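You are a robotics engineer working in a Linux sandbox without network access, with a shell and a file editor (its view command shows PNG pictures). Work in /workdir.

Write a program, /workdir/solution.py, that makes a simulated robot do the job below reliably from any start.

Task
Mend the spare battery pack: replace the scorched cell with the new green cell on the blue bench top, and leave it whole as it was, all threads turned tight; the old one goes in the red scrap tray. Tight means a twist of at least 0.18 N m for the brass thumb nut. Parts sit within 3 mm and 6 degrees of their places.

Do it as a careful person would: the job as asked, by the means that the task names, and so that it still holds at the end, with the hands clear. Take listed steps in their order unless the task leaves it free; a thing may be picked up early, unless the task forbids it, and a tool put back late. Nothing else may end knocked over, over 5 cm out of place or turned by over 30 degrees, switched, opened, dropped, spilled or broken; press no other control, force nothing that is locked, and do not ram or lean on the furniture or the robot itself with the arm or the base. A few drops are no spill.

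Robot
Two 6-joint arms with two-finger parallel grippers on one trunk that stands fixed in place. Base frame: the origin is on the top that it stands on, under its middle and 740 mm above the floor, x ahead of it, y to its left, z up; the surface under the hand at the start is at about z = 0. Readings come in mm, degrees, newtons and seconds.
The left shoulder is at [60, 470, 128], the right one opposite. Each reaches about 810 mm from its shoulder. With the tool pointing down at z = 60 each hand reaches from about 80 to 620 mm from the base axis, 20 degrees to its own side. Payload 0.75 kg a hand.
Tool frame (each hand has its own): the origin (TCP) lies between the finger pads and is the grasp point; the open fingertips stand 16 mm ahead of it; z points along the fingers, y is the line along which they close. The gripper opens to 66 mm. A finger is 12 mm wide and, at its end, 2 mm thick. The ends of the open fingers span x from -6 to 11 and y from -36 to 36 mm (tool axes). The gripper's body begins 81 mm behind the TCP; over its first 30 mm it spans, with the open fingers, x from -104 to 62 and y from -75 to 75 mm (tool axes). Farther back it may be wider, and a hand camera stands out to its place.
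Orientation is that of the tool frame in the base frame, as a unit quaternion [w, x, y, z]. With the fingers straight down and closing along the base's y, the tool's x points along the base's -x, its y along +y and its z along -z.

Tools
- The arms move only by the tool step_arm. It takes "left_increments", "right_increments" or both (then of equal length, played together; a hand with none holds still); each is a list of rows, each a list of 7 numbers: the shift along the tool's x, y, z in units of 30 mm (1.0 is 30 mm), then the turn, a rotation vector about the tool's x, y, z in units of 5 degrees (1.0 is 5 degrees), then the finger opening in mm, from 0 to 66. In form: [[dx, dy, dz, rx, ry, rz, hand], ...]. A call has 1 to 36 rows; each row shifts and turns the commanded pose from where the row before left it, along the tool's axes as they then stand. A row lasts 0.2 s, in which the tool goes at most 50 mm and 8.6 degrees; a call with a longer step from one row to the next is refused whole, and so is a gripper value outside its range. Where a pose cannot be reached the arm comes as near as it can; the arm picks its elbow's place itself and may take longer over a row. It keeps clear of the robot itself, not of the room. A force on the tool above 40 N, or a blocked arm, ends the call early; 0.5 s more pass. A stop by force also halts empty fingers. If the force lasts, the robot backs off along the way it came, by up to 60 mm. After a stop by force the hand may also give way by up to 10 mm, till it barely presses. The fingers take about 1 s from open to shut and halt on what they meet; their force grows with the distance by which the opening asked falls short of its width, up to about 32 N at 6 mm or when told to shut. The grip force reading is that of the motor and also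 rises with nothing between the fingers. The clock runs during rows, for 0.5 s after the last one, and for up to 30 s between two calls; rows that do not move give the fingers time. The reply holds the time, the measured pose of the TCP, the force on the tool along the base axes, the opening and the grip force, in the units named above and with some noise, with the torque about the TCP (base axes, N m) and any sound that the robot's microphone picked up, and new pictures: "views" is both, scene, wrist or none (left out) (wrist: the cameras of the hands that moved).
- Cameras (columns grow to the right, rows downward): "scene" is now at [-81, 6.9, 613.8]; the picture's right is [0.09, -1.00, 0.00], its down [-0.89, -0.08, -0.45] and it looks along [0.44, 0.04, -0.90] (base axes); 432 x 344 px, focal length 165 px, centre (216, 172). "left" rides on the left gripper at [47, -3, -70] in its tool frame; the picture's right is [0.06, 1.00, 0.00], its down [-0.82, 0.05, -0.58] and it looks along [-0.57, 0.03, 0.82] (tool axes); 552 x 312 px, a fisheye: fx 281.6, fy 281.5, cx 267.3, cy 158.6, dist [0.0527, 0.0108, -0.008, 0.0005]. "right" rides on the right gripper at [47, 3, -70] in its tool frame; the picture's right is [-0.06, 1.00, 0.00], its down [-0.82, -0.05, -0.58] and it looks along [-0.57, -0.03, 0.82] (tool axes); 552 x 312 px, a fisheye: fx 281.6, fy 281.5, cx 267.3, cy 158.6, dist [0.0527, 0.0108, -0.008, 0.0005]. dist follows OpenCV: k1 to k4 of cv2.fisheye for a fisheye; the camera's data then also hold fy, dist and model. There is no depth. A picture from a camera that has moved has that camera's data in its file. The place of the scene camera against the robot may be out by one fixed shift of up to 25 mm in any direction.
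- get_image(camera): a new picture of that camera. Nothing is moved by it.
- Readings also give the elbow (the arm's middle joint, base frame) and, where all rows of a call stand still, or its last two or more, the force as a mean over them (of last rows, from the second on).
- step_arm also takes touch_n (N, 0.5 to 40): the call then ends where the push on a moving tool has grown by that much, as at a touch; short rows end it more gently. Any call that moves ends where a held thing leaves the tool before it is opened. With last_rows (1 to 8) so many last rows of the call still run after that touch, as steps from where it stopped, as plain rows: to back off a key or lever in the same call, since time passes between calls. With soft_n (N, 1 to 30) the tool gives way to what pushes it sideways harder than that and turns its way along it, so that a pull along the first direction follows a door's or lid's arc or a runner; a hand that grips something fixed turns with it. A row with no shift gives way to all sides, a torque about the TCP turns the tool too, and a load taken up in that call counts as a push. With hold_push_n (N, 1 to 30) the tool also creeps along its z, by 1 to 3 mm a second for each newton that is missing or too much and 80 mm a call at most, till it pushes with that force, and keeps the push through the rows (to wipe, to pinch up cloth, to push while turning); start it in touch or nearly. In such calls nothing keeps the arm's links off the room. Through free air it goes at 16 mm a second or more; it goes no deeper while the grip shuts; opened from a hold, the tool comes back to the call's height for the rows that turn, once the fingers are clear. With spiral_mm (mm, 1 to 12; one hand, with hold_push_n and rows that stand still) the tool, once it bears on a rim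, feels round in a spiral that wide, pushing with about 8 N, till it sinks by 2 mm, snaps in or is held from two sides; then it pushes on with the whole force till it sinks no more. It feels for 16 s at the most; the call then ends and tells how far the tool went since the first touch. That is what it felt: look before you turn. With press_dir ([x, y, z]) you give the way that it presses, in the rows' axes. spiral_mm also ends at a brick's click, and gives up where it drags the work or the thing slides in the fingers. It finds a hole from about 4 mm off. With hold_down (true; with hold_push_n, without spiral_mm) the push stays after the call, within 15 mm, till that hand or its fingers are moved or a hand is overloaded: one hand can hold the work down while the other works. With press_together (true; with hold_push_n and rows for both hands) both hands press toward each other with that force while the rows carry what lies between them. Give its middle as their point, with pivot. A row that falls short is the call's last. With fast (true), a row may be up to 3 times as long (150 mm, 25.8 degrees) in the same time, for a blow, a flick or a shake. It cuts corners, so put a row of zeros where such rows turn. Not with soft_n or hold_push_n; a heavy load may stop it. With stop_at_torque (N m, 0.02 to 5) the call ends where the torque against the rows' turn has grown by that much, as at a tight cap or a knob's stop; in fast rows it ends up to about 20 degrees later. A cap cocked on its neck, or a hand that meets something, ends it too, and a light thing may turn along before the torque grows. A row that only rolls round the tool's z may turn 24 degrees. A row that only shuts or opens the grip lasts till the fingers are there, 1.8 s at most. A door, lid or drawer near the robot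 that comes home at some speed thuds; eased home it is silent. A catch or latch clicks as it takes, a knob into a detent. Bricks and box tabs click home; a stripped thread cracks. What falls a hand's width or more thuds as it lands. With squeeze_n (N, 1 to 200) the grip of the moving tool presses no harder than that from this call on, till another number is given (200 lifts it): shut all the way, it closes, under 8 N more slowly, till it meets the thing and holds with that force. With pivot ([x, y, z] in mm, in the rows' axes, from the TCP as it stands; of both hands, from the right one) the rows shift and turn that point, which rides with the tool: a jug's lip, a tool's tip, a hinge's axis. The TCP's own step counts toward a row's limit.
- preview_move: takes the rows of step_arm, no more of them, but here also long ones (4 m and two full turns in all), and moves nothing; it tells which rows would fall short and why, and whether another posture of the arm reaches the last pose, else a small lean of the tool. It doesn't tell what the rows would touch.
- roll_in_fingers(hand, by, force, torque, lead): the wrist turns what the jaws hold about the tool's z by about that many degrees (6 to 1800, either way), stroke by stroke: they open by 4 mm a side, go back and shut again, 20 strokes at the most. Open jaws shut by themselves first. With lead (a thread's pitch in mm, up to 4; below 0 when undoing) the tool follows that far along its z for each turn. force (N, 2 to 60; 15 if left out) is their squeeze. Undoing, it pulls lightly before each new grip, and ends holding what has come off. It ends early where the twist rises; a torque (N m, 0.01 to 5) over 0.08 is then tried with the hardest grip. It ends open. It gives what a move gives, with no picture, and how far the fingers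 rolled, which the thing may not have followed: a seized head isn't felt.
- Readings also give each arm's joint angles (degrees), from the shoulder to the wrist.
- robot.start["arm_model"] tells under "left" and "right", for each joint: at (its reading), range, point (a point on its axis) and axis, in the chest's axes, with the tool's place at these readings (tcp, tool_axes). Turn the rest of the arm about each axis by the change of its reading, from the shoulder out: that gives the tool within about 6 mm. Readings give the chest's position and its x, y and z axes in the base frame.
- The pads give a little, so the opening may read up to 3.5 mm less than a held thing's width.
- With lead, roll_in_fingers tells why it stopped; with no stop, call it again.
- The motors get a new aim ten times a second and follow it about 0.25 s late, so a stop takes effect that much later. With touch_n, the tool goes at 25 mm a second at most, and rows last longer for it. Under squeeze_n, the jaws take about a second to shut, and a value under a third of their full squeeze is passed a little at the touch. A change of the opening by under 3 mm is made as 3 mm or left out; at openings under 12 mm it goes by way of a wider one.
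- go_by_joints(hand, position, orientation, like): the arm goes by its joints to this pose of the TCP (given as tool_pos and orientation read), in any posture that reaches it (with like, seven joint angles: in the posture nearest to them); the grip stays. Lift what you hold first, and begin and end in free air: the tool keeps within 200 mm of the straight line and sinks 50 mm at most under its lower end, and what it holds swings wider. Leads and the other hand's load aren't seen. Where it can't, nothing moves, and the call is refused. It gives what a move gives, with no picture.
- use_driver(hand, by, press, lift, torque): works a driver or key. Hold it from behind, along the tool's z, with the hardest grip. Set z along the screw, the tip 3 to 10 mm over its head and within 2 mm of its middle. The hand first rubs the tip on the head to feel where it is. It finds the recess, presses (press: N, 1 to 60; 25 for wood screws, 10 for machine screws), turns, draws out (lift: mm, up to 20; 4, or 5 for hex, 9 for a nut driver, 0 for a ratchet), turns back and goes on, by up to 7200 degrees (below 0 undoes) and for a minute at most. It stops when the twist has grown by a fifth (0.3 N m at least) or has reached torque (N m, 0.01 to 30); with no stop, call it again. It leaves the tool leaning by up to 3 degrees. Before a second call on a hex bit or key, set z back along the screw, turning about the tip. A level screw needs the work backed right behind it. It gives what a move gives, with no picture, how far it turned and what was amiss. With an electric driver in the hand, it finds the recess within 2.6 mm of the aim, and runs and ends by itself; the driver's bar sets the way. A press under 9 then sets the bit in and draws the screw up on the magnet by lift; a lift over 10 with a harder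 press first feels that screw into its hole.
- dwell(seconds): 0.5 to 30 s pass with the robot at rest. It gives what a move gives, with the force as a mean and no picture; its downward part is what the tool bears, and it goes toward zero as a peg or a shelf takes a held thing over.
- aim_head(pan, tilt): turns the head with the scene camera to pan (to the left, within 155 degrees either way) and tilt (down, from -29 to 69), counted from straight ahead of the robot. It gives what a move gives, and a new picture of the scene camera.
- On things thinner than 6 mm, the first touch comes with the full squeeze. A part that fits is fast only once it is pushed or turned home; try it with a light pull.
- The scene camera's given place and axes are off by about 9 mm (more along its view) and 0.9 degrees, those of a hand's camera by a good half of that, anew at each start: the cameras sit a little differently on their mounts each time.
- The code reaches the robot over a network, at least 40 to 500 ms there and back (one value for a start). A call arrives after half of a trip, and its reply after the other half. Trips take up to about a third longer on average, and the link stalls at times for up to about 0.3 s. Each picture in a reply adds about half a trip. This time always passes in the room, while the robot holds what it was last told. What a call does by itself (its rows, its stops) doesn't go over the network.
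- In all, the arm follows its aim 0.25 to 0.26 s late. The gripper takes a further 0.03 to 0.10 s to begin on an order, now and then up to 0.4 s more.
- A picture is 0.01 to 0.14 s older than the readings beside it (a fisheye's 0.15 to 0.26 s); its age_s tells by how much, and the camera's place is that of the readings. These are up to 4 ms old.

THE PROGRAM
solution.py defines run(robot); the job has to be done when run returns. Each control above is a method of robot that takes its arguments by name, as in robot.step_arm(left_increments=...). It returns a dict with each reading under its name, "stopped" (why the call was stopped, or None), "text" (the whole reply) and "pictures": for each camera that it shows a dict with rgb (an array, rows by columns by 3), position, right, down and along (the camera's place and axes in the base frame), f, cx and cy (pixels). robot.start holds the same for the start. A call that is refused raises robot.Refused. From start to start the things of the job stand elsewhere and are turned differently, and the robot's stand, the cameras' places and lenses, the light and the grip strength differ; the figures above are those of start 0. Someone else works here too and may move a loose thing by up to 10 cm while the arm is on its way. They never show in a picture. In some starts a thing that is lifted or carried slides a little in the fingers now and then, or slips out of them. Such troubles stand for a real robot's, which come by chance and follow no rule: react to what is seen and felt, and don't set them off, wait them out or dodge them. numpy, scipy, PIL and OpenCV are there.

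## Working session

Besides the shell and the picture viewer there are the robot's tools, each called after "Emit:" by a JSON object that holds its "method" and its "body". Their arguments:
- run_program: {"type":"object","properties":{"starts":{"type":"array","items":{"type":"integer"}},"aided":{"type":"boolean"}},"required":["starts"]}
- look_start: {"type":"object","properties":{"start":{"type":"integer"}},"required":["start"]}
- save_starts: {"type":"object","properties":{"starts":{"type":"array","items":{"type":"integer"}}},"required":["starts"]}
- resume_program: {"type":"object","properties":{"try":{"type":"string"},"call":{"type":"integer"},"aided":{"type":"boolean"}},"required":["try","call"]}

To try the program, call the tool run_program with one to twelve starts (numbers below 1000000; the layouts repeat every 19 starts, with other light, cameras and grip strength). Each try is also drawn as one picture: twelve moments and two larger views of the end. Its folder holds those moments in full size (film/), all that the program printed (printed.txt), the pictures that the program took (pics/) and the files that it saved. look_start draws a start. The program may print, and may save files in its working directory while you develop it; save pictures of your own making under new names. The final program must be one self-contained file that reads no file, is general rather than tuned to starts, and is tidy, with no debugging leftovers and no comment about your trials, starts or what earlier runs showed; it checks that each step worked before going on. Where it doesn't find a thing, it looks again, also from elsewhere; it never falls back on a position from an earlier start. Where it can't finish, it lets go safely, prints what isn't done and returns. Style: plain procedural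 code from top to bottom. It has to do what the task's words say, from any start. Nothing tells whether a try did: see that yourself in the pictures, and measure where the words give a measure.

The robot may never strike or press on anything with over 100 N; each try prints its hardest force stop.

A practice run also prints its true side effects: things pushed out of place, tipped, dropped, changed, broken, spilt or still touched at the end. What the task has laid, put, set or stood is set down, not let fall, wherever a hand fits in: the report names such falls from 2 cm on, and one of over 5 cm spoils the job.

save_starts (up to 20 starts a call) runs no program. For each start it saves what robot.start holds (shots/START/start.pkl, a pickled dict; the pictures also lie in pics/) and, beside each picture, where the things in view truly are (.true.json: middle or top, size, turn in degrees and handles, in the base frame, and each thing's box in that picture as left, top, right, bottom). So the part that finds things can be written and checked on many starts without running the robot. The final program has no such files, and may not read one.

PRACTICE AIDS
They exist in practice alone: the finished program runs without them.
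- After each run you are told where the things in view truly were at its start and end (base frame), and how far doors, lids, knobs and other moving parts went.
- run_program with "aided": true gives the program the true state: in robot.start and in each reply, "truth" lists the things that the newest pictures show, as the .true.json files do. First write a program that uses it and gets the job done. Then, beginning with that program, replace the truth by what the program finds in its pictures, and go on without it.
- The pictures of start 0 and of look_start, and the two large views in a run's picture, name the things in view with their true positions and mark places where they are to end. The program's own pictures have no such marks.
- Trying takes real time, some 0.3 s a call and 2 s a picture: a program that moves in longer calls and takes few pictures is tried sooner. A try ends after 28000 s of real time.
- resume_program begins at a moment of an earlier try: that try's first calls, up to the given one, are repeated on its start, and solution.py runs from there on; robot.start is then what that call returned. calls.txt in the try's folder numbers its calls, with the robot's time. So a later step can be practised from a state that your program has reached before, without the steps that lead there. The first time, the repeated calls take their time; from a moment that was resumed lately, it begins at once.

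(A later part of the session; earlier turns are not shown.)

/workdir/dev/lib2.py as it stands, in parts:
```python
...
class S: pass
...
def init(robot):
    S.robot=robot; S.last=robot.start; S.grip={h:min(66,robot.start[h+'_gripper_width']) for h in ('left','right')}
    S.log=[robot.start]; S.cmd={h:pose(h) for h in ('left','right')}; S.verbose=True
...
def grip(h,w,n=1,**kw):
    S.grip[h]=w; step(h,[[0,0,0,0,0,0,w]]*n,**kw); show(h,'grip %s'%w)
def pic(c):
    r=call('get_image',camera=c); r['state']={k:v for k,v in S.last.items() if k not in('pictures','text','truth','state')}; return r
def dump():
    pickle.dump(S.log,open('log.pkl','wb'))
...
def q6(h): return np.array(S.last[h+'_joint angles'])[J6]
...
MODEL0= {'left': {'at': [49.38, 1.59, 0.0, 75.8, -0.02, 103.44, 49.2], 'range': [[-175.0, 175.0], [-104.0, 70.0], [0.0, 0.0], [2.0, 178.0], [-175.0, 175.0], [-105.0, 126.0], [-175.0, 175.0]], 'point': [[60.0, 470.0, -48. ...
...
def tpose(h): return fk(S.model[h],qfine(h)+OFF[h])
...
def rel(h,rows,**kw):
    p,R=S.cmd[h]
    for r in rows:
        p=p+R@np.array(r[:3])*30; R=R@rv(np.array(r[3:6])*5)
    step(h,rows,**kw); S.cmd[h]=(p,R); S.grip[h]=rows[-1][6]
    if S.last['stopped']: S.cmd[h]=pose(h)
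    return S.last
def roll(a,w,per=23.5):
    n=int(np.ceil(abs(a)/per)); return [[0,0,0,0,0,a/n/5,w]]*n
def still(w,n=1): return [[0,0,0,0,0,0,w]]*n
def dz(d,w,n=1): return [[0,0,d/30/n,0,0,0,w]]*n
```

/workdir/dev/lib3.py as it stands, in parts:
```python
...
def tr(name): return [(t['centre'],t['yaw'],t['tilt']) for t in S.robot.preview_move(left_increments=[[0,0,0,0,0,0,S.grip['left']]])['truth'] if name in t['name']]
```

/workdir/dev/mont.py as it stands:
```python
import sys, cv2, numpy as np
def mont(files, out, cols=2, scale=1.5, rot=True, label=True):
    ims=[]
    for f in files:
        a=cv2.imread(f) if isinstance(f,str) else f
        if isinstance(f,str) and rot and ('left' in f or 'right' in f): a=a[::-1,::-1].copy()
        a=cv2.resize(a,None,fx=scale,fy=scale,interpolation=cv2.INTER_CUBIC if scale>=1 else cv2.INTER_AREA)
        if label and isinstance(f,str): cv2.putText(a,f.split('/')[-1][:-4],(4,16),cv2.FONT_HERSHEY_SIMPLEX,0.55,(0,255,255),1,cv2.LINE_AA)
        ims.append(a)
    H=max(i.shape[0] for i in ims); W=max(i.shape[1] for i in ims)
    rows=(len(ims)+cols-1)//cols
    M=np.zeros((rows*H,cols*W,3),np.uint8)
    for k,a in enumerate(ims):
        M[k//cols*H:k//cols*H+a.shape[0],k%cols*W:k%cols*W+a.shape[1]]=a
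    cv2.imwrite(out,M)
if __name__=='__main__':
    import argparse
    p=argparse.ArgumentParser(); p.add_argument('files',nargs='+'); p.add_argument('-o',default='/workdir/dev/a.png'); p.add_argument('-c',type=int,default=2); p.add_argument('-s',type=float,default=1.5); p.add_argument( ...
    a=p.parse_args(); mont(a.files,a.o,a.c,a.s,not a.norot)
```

View /workdir/dev/a.png

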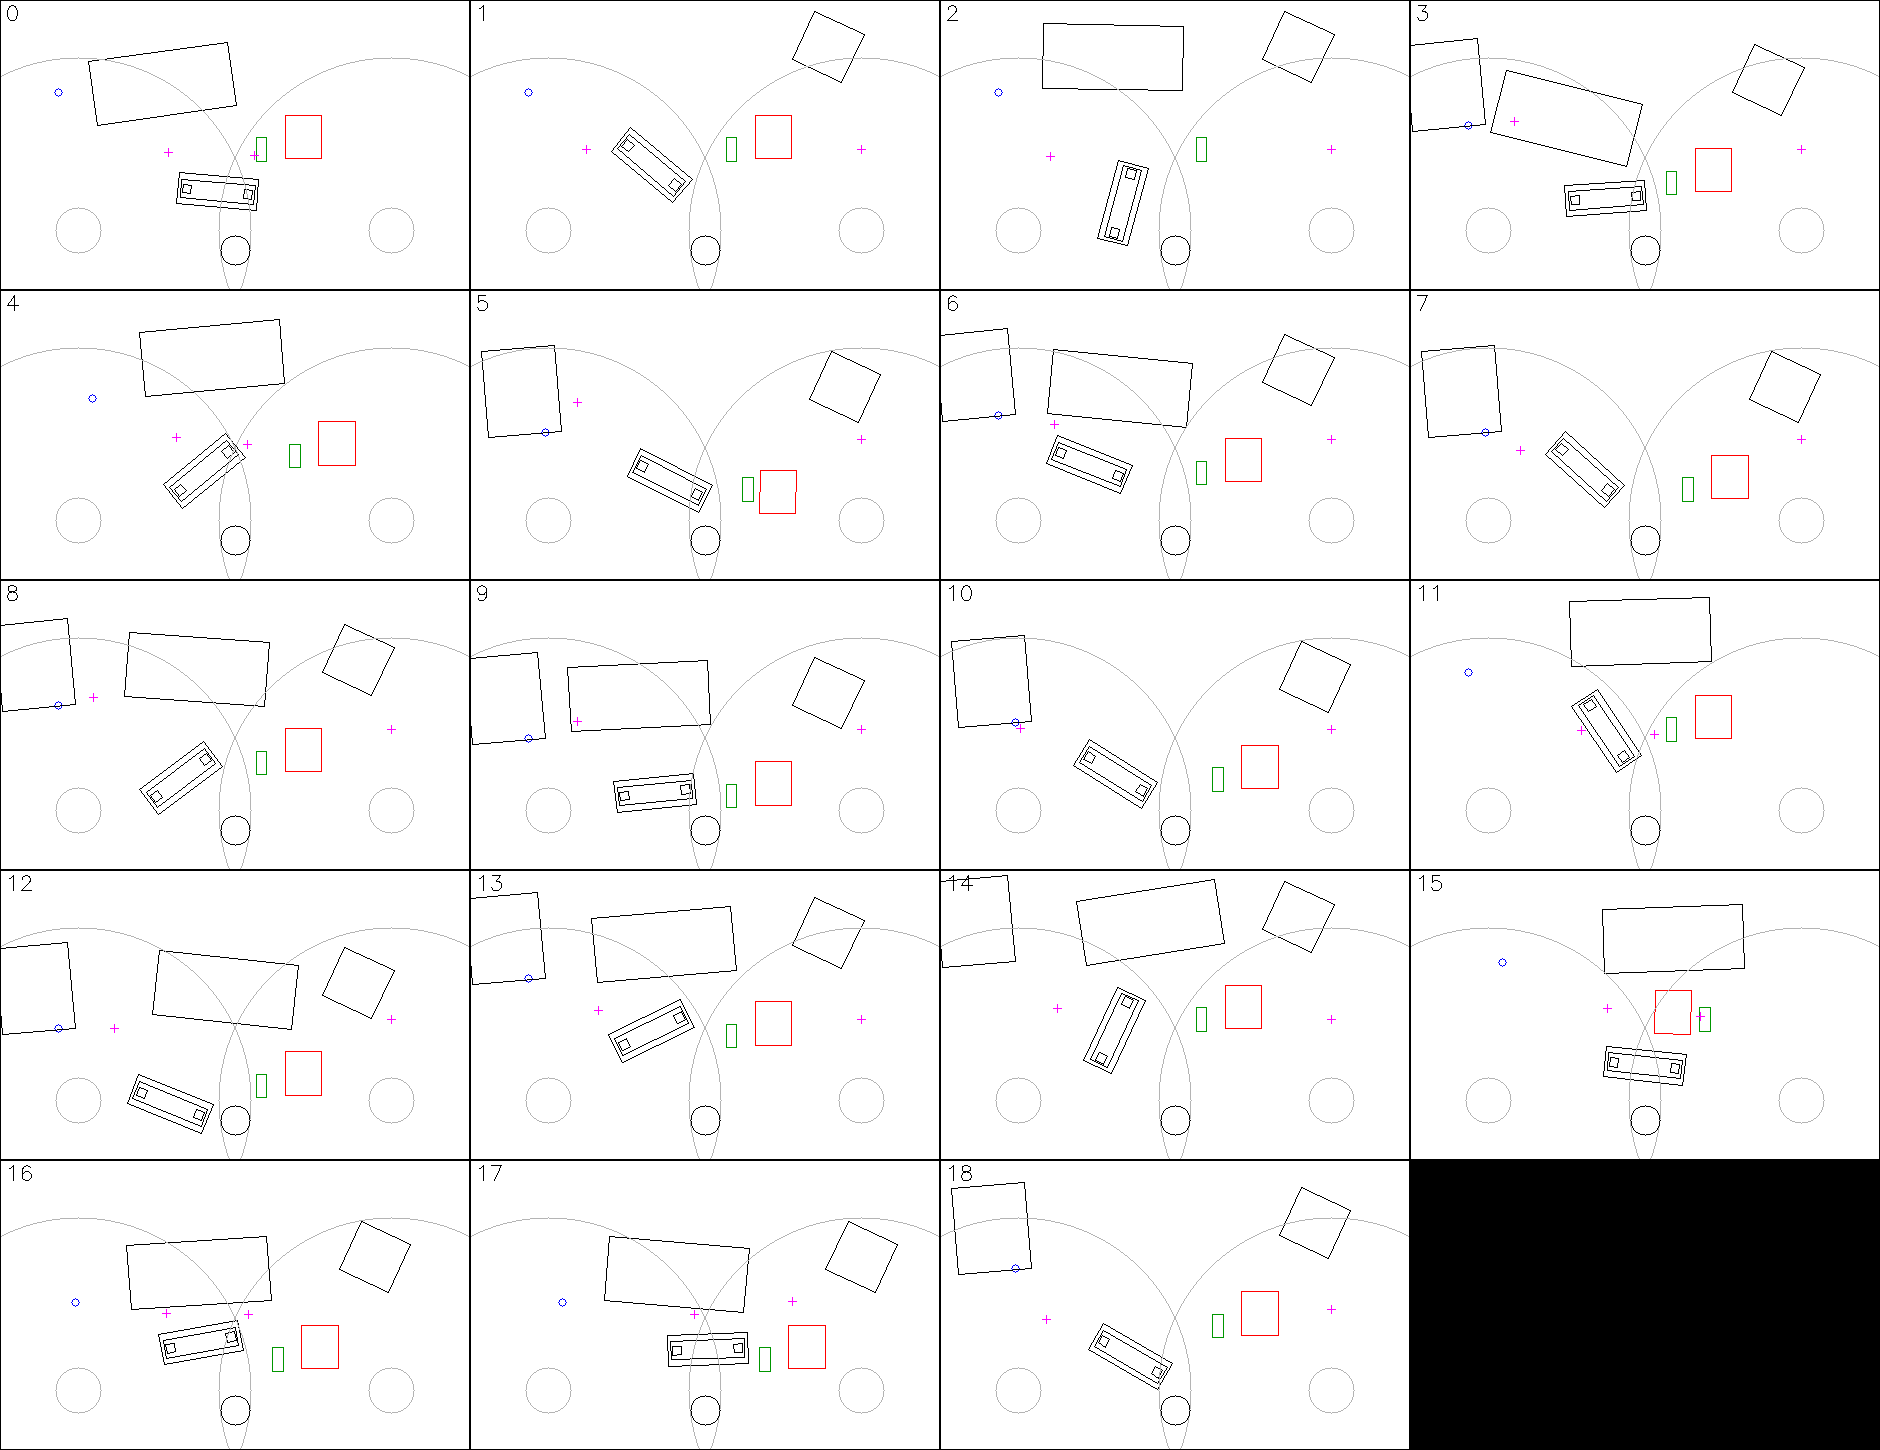

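```bash
cd /workdir; python3 dev/mont.py $(for s in $(seq 0 18); do echo shots/$s/pics/000_left.png shots/$s/pics/000_right.png; done) -c 6 -s 0.58; python3 - <<'E'
import pickle,numpy as np
np.set_printoptions(suppress=True,precision=2)
for s in range(19):
    st=pickle.load(open(f'shots/{s}/start.pkl','rb')); o=[]
    for h in ('left','right'):
        a=st['pictures'][h]['rgb'].astype(float)+3; l=np.log(a); b=(l[...,2]-l[...,0]>0.2)&(a[...,2]>80)
        m=np.median(a[b],0) if b.sum()>500 else np.ones(3); o+=[m.round(),np.log(m[[0,2]]/m[1])]
    print(s,*o)
E
```

```text
0 [110. 137. 156.] [-0.22  0.13] [ 96. 122. 141.] [-0.24  0.14]
1 [117. 150. 184.] [-0.25  0.2 ] [132. 165. 198.] [-0.22  0.18]
2 [134. 165. 183.] [-0.21  0.1 ] [134. 161. 176.] [-0.18  0.09]
3 [ 89. 114. 134.] [-0.25  0.16] [122. 152. 174.] [-0.22  0.14]
4 [110. 137. 158.] [-0.22  0.14] [ 81. 102. 119.] [-0.23  0.15]
5 [104. 133. 154.] [-0.25  0.15] [126. 153. 177.] [-0.19  0.15]
6 [107. 135. 155.] [-0.23  0.14] [130. 159. 176.] [-0.2  0.1]
7 [118. 145. 156.] [-0.21  0.07] [116. 145. 162.] [-0.22  0.11]
8 [129. 162. 192.] [-0.23  0.17] [127. 158. 189.] [-0.22  0.18]
9 [ 72.  91. 106.] [-0.23  0.15] [116. 148. 175.] [-0.24  0.17]
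10 [ 91. 121. 144.] [-0.28  0.17] [ 88. 116. 141.] [-0.28  0.2 ]
11 [104. 134. 158.] [-0.25  0.16] [103. 122. 139.] [-0.17  0.13]
12 [ 94. 120. 135.] [-0.24  0.12] [ 93. 116. 129.] [-0.22  0.11]
13 [ 86. 116. 141.] [-0.3  0.2] [ 84. 110. 134.] [-0.27  0.2 ]
14 [124. 147. 162.] [-0.17  0.1 ] [118. 138. 150.] [-0.16  0.08]
15 [119. 147. 164.] [-0.21  0.11] [ 96. 125. 143.] [-0.26  0.13]
16 [102. 130. 155.] [-0.24  0.18] [ 82. 109. 129.] [-0.28  0.17]
17 [ 88. 110. 130.] [-0.22  0.17] [ 95. 118. 136.] [-0.22  0.14]
18 [102. 135. 156.] [-0.28  0.14] [102. 130. 152.] [-0.24  0.16]
```

View /workdir/dev/a.png

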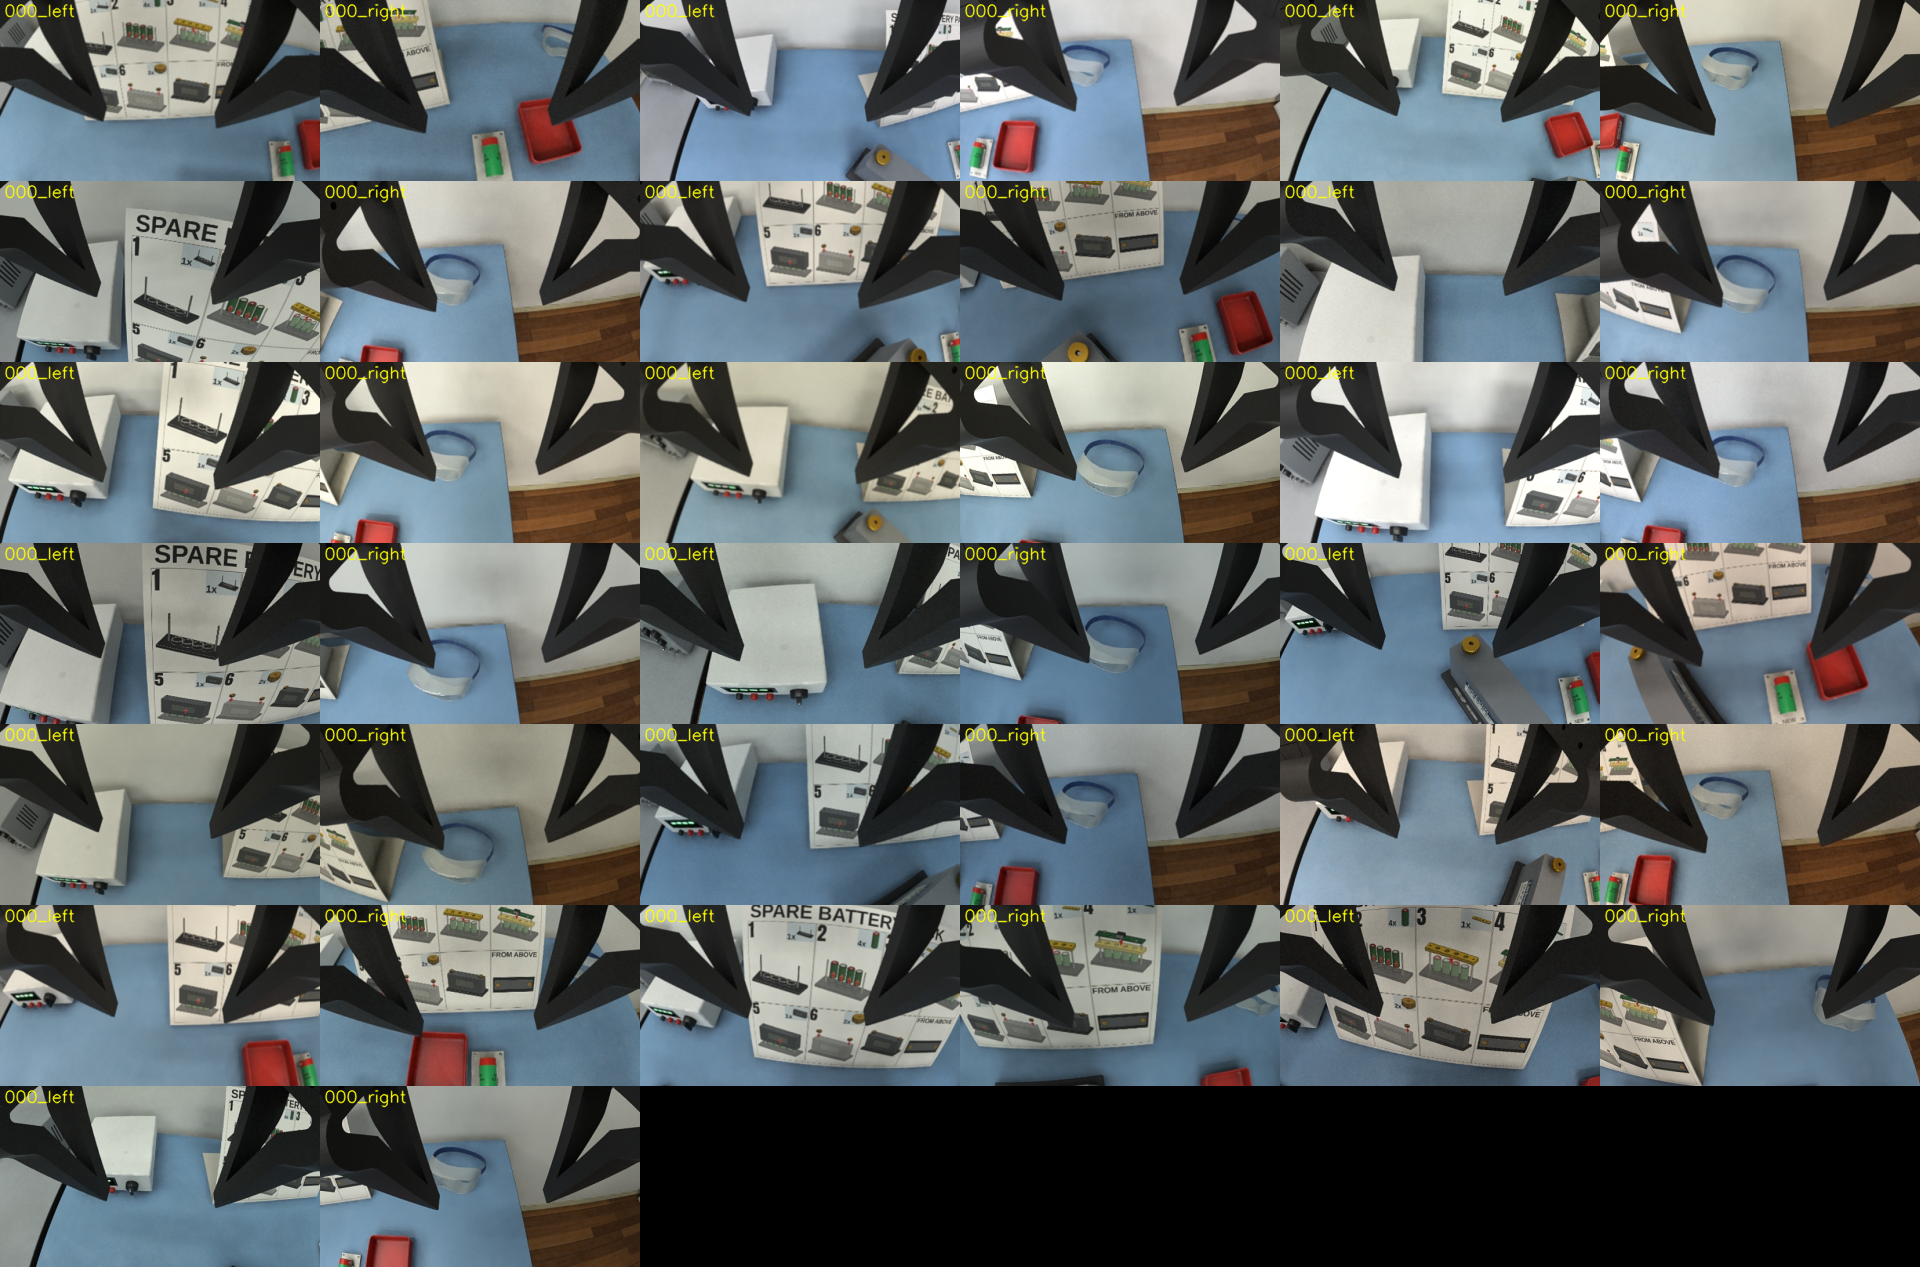

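```bash
cd /workdir; cat > dev/e1.py <<'E'
def run(robot):
    robot.start.update(robot.step_arm(left_increments=[[0,0,0,0,0,0,36]]))
    init(robot); S.model=MODEL0; S.verbose=False
    np.set_printoptions(sign=' ',floatmode='fixed',precision=1)
    h='left'; S.grip[h]=36; m=S.model[h]; pic(h)
    def rep(tag): print(tag,len(S.log)-1,tpose(h)[0],q6(h)[5],S.last['left_ft_force'],S.last['left_torque'],S.last['left_gripper_width'],S.last['stopped'],tr('base'),tr('nut')[:1])
    rep('start')
    rel(h,roll(q6(h)[5]-160,36)+dz(2,36)); rep('back')
    for i in range(9):
        rel(h,still(0),squeeze_n=25)
        rel(h,roll(315,0),stop_at_torque=0.1); rep('turn')
        if S.last['stopped']: break
        rel(h,still(36)+roll(-315,36)+dz(0.85,36)); 
    print(S.last['text'])
    rel(h,still(0,4),squeeze_n=200); rep('hold')
    for i in range(14):
        rel(h,roll(3,0)+still(0,3)); rep('tight')
        if abs(S.last['left_torque'][2])>0.33: break
    rel(h,still(36)); rep('open')
    pic(h); dump()
E
cat dev/lib2.py dev/lib3.py dev/e1.py > solution.py
```

```text
(no output)
```

Emit:
{"method": "resume_program", "body": {"try": "009_start0", "call": 43, "aided": true}}

```text
start 0: the program ran to its end; ended at 179 s after 90 calls; force stops 0; side effects: bp nut1 is still touched; picture: runs/018_start0/film.png
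truly, at the start (base frame, mm): battery pack base middle [175.0, 52.0, 63.0], turned -95.0 degrees; green cell middle [302.0, -79.0, 22.0], turned -90.0 degrees; battery pack hood middle [175.0, 52.0, 65.0], turned -95.0 degrees; brass thumb nut middle [183.0, 144.0, 124.0], turned -95.0 degrees; brass thumb nut middle [166.0, -39.0, 124.0], turned -95.0 degrees; scrap top [340.0, -205.0, 4.0], turned -90.0 degrees; battery leaflet middle [499.0, 217.0, 133.0], turned -82.0 degrees; red scrap tray middle [340.0, -205.0, 16.0], turned -90.0 degrees; bench meter range knob middle [474.0, 529.0, 50.0], turned to 0.0 degrees (shut 0.0, open 180.0)
truly, at the end (base frame, mm): battery pack base middle [175.0, 52.0, 63.0], turned -96.0 degrees; green cell middle [302.0, -79.0, 22.0], turned -90.0 degrees; battery pack hood middle [175.0, 52.0, 65.0], turned -96.0 degrees; brass thumb nut middle [184.0, 144.0, 124.0], turned 153.0 degrees; brass thumb nut middle [166.0, -39.0, 124.0], turned -96.0 degrees; scrap top [340.0, -205.0, 4.0], turned -90.0 degrees; red scrap tray middle [340.0, -205.0, 16.0], turned -90.0 degrees; battery leaflet middle [499.0, 217.0, 133.0], turned -82.0 degrees; safety goggles middle [610.0, -370.0, 37.0], turned -115.0 degrees
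truly, parts that move: bench meter range knob turns from 0 (shut) to 180 (open) degrees: 0 at the start, 0 to 0 on the way, 0 at the end
one
hold 23 [ 185.2  142.4  137.4] -152.9 [0.6, -0.7, 0.6] [0.13, -0.07, -0.02] 24.4 None [([175.0, 52.0, 63.0], -96.0, 0)] [([184.0, 144.0, 124.0], 165.0, 0)]
tight 24 [ 185.2  142.4  137.4] -153.8 [0.2, -2.8, 0.8] [0.19, 0.04, 0.23] 24.4 None [([175.0, 52.0, 63.0], -96.0, 0)] [([184.0, 144.0, 124.0], 164.0, 0)]
tight 25 [ 185.2  142.3  137.4] -157.1 [0.8, -3.6, 2.9] [0.28, -0.1, 0.21] 24.4 None [([175.0, 52.0, 63.0], -96.0, 0)] [([184.0, 144.0, 124.0], 161.0, 0)]
tight 26 [ 185.1  142.3  137.3] -159.1 [0.0, -2.0, 0.0] [-0.12, 0.2, 0.24] 24.4 None [([175.0, 52.0, 63.0], -96.0, 0)] [([184.0, 144.0, 124.0], 159.0, 0)]
tight 27 [ 185.1  142.2  137.4] -161.9 [-1.2, 0.2, -0.4] [-0.2, 0.05, 0.33] 24.4 None [([175.0, 52.0, 63.0], -96.0, 0)] [([184.0, 144.0, 124.0], 156.0, 0)]
tight 28 [ 185.3  141.8  137.3] -164.9 [-0.4, -2.6, -0.1] [0.03, -0.07, 0.33] 24.4 None [([175.0, 52.0, 63.0], -96.0, 0)] [([184.0, 144.0, 124.0], 155.0, 0)]
tight 29 [ 185.4  140.7  137.3] -169.4 [1.9, -2.4, -0.3] [-0.05, -0.14, 0.17] 24.4 None [([175.0, 52.0, 63.0], -96.0, 0)] [([184.0, 144.0, 124.0], 154.0, 0)]
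tight 30 [ 185.5  140.2  137.3] -172.1 [1.1, -2.6, 0.4] [-0.05, -0.07, 0.16] 24.1 None [([175.0, 52.0, 63.0], -96.0, 0)] [([184.0, 144.0, 124.0], 154.0, 0)]
tight 31 [ 185.6  139.8  137.3] -173.8 [0.9, -3.2, 0.9] [-0.19, 0.01, 0.19] 24.1 None [([175.0, 52.0, 63.0], -96.0, 0)] [([184.0, 144.0, 124.0], 154.0, 0)]
tight 32 [ 185.6  139.8  137.3] -173.9 [0.8, -3.0, 0.7] [-0.3, 0.0, 0.18] 24.1 None [([175.0, 52.0, 63.0], -96.0, 0)] [([184.0, 144.0, 124.0], 154.0, 0)]
tight 33 [ 185.5  139.6  137.5] -174.2 [2.7, -2.6, 0.5] [-0.31, 0.12, 0.15] 24.1 None [([175.0, 52.0, 63.0], -96.0, 0)] [([184.0, 144.0, 124.0], 154.0, 0)]
tight 34 [ 185.4  139.5  137.4] -174.2 [2.8, -3.1, -0.4] [-0.34, 0.23, 0.15] 24.1 None [([175.0, 52.0, 63.0], -96.0, 0)] [([184.0, 144.0, 124.0], 154.0, 0)]
tight 35 [ 185.3  139.6  137.6] -174.2 [3.1, -1.7, -0.2] [-0.37, 0.32, 0.13] 24.1 None [([175.0, 52.0, 63.0], -96.0, 0)] [([184.0, 144.0, 124.0], 154.0, 0)]
tight 36 [ 185.2  139.5  137.6] -174.3 [2.9, -1.5, 0.0] [-0.33, 0.16, 0.13] 24.1 None [([175.0, 52.0, 63.0], -96.0, 0)] [([184.0, 144.0, 124.0], 154.0, 0)]
tight 37 [ 185.1  139.5  137.3] -174.3 [3.6, -2.4, 0.2] [-0.27, 0.1, 0.15] 24.1 None [([175.0, 52.0, 63.0], -96.0, 0)] [([184.0, 144.0, 124.0], 153.0, 0)]
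open 38 [ 179.9  137.9  137.3] -175.3 [1.1, -2.7, 0.2] [-0.04, -0.04, 0.0] 36.3 None [([175.0, 52.0, 63.0], -96.0, 0)] [([184.0, 144.0, 124.0], 153.0, 0)]
```

```bash
cd /workdir; cat runs/018_start0/printed.txt | sed 's/  */ /g'
```

```text
start 1 [ 183.3 142.2 142.5] -154.9 [-1.4, 3.4, -2.0] [-0.13, -0.1, -0.02] 36.3 None [([175.0, 52.0, 63.0], -95.0, 0)] [([183.0, 144.0, 130.0], -164.0, 0)]
back 2 [ 184.3 141.2 142.8] 159.3 [0.6, -2.1, 1.4] [0.15, -0.02, -0.02] 36.3 None [([175.0, 52.0, 63.0], -95.0, 0)] [([183.0, 144.0, 130.0], -164.0, 0)]
turn 4 [ 184.7 142.2 142.0] -154.7 [1.8, -3.0, 0.8] [0.23, -0.1, -0.02] 24.4 None [([175.0, 52.0, 63.0], -95.0, 0)] [([183.0, 144.0, 129.0], -117.0, 0)]
turn 7 [ 184.3 142.5 141.0] -154.6 [-0.6, -0.6, 0.0] [0.11, -0.15, 0.04] 25.2 None [([175.0, 52.0, 63.0], -95.0, 0)] [([183.0, 144.0, 128.0], -70.0, 0)]
turn 10 [ 185.1 142.4 140.2] -154.3 [0.9, -1.8, 0.4] [0.19, -0.14, 0.02] 24.4 None [([175.0, 52.0, 63.0], -96.0, 0)] [([184.0, 144.0, 127.0], -24.0, 0)]
turn 13 [ 184.3 143.1 139.4] -154.6 [0.4, -0.9, -0.4] [0.08, -0.11, 0.04] 24.8 None [([175.0, 52.0, 63.0], -96.0, 0)] [([184.0, 144.0, 127.0], 23.0, 0)]
turn 16 [ 184.8 142.4 138.9] -154.5 [-0.7, 1.6, -0.3] [0.15, -0.18, 0.04] 24.4 None [([175.0, 52.0, 63.0], -96.0, 0)] [([184.0, 144.0, 126.0], 67.0, 0)]
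turn 19 [ 184.7 142.2 137.8] -154.6 [0.8, -2.0, 0.2] [0.19, -0.08, 0.02] 24.4 None [([175.0, 52.0, 63.0], -96.0, 0)] [([184.0, 144.0, 125.0], 119.0, 0)]
turn 22 [ 185.2 142.4 137.4] -153.0 [0.3, -1.1, 0.7] [0.14, 0.01, -0.05] 24.8 stopped in row 14 (left hand): the torque grew by the amount asked; the commanded pose is now the measured one [([175.0, 52.0, 63.0], -96.0, 0)] [([184.0, 144.0, 124.0], 164.0, 0)]
time_s: 155.0
left_tool_pos: [184.6, 139.4, 135.5]
left_orientation: [-0.007, 0.928, -0.371, 0.011]
left_ft_force: [0.3, -1.1, 0.7]
left_torque: [0.14, 0.01, -0.05]
left_gripper_width: 24.8
left_grasp_force: 22.8
left_joint angles: [70.2, 1.3, 0.0, 106.4, -1.6, 71.9, -153.0]
left_elbow: [83.0, 407.0, 427.0]
right_tool_pos: [198.5, -329.9, 258.6]
right_orientation: [0.004, -0.5, 0.866, 0.005]
right_ft_force: [-0.6, 0.4, -0.2]
right_torque: [0.02, 0.0, -0.03]
right_gripper_width: 65.9
right_grasp_force: 0.1
right_joint angles: [44.9, -30.8, 0.0, 112.7, 0.4, 97.5, -15.1]
right_elbow: [-12.0, -541.8, 415.9]
left joints allow a turn about the tool's z of: [20.0, -320.0]
chest position: [-0.0, 0.2, 127.9]
chest axes: [[1.0, 0.0, 0.0], [0.0, 1.0, 0.0], [0.0, 0.0, 1.0]]
head pan, tilt: [5.0, 63.6]
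stopped in row 14 (left hand): the torque grew by the amount asked; the commanded pose is now the measured one
hold 23 [ 185.2 142.4 137.4] -152.9 [0.6, -0.7, 0.6] [0.13, -0.07, -0.02] 24.4 None [([175.0, 52.0, 63.0], -96.0, 0)] [([184.0, 144.0, 124.0], 165.0, 0)]
tight 24 [ 185.2 142.4 137.4] -153.8 [0.2, -2.8, 0.8] [0.19, 0.04, 0.23] 24.4 None [([175.0, 52.0, 63.0], -96.0, 0)] [([184.0, 144.0, 124.0], 164.0, 0)]
tight 25 [ 185.2 142.3 137.4] -157.1 [0.8, -3.6, 2.9] [0.28, -0.1, 0.21] 24.4 None [([175.0, 52.0, 63.0], -96.0, 0)] [([184.0, 144.0, 124.0], 161.0, 0)]
tight 26 [ 185.1 142.3 137.3] -159.1 [0.0, -2.0, 0.0] [-0.12, 0.2, 0.24] 24.4 None [([175.0, 52.0, 63.0], -96.0, 0)] [([184.0, 144.0, 124.0], 159.0, 0)]
tight 27 [ 185.1 142.2 137.4] -161.9 [-1.2, 0.2, -0.4] [-0.2, 0.05, 0.33] 24.4 None [([175.0, 52.0, 63.0], -96.0, 0)] [([184.0, 144.0, 124.0], 156.0, 0)]
tight 28 [ 185.3 141.8 137.3] -164.9 [-0.4, -2.6, -0.1] [0.03, -0.07, 0.33] 24.4 None [([175.0, 52.0, 63.0], -96.0, 0)] [([184.0, 144.0, 124.0], 155.0, 0)]
tight 29 [ 185.4 140.7 137.3] -169.4 [1.9, -2.4, -0.3] [-0.05, -0.14, 0.17] 24.4 None [([175.0, 52.0, 63.0], -96.0, 0)] [([184.0, 144.0, 124.0], 154.0, 0)]
tight 30 [ 185.5 140.2 137.3] -172.1 [1.1, -2.6, 0.4] [-0.05, -0.07, 0.16] 24.1 None [([175.0, 52.0, 63.0], -96.0, 0)] [([184.0, 144.0, 124.0], 154.0, 0)]
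tight 31 [ 185.6 139.8 137.3] -173.8 [0.9, -3.2, 0.9] [-0.19, 0.01, 0.19] 24.1 None [([175.0, 52.0, 63.0], -96.0, 0)] [([184.0, 144.0, 124.0], 154.0, 0)]
tight 32 [ 185.6 139.8 137.3] -173.9 [0.8, -3.0, 0.7] [-0.3, 0.0, 0.18] 24.1 None [([175.0, 52.0, 63.0], -96.0, 0)] [([184.0, 144.0, 124.0], 154.0, 0)]
tight 33 [ 185.5 139.6 137.5] -174.2 [2.7, -2.6, 0.5] [-0.31, 0.12, 0.15] 24.1 None [([175.0, 52.0, 63.0], -96.0, 0)] [([184.0, 144.0, 124.0], 154.0, 0)]
tight 34 [ 185.4 139.5 137.4] -174.2 [2.8, -3.1, -0.4] [-0.34, 0.23, 0.15] 24.1 None [([175.0, 52.0, 63.0], -96.0, 0)] [([184.0, 144.0, 124.0], 154.0, 0)]
tight 35 [ 185.3 139.6 137.6] -174.2 [3.1, -1.7, -0.2] [-0.37, 0.32, 0.13] 24.1 None [([175.0, 52.0, 63.0], -96.0, 0)] [([184.0, 144.0, 124.0], 154.0, 0)]
tight 36 [ 185.2 139.5 137.6] -174.3 [2.9, -1.5, 0.0] [-0.33, 0.16, 0.13] 24.1 None [([175.0, 52.0, 63.0], -96.0, 0)] [([184.0, 144.0, 124.0], 154.0, 0)]
tight 37 [ 185.1 139.5 137.3] -174.3 [3.6, -2.4, 0.2] [-0.27, 0.1, 0.15] 24.1 None [([175.0, 52.0, 63.0], -96.0, 0)] [([184.0, 144.0, 124.0], 153.0, 0)]
open 38 [ 179.9 137.9 137.3] -175.3 [1.1, -2.7, 0.2] [-0.04, -0.04, 0.0] 36.3 None [([175.0, 52.0, 63.0], -96.0, 0)] [([184.0, 144.0, 124.0], 153.0, 0)]
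```

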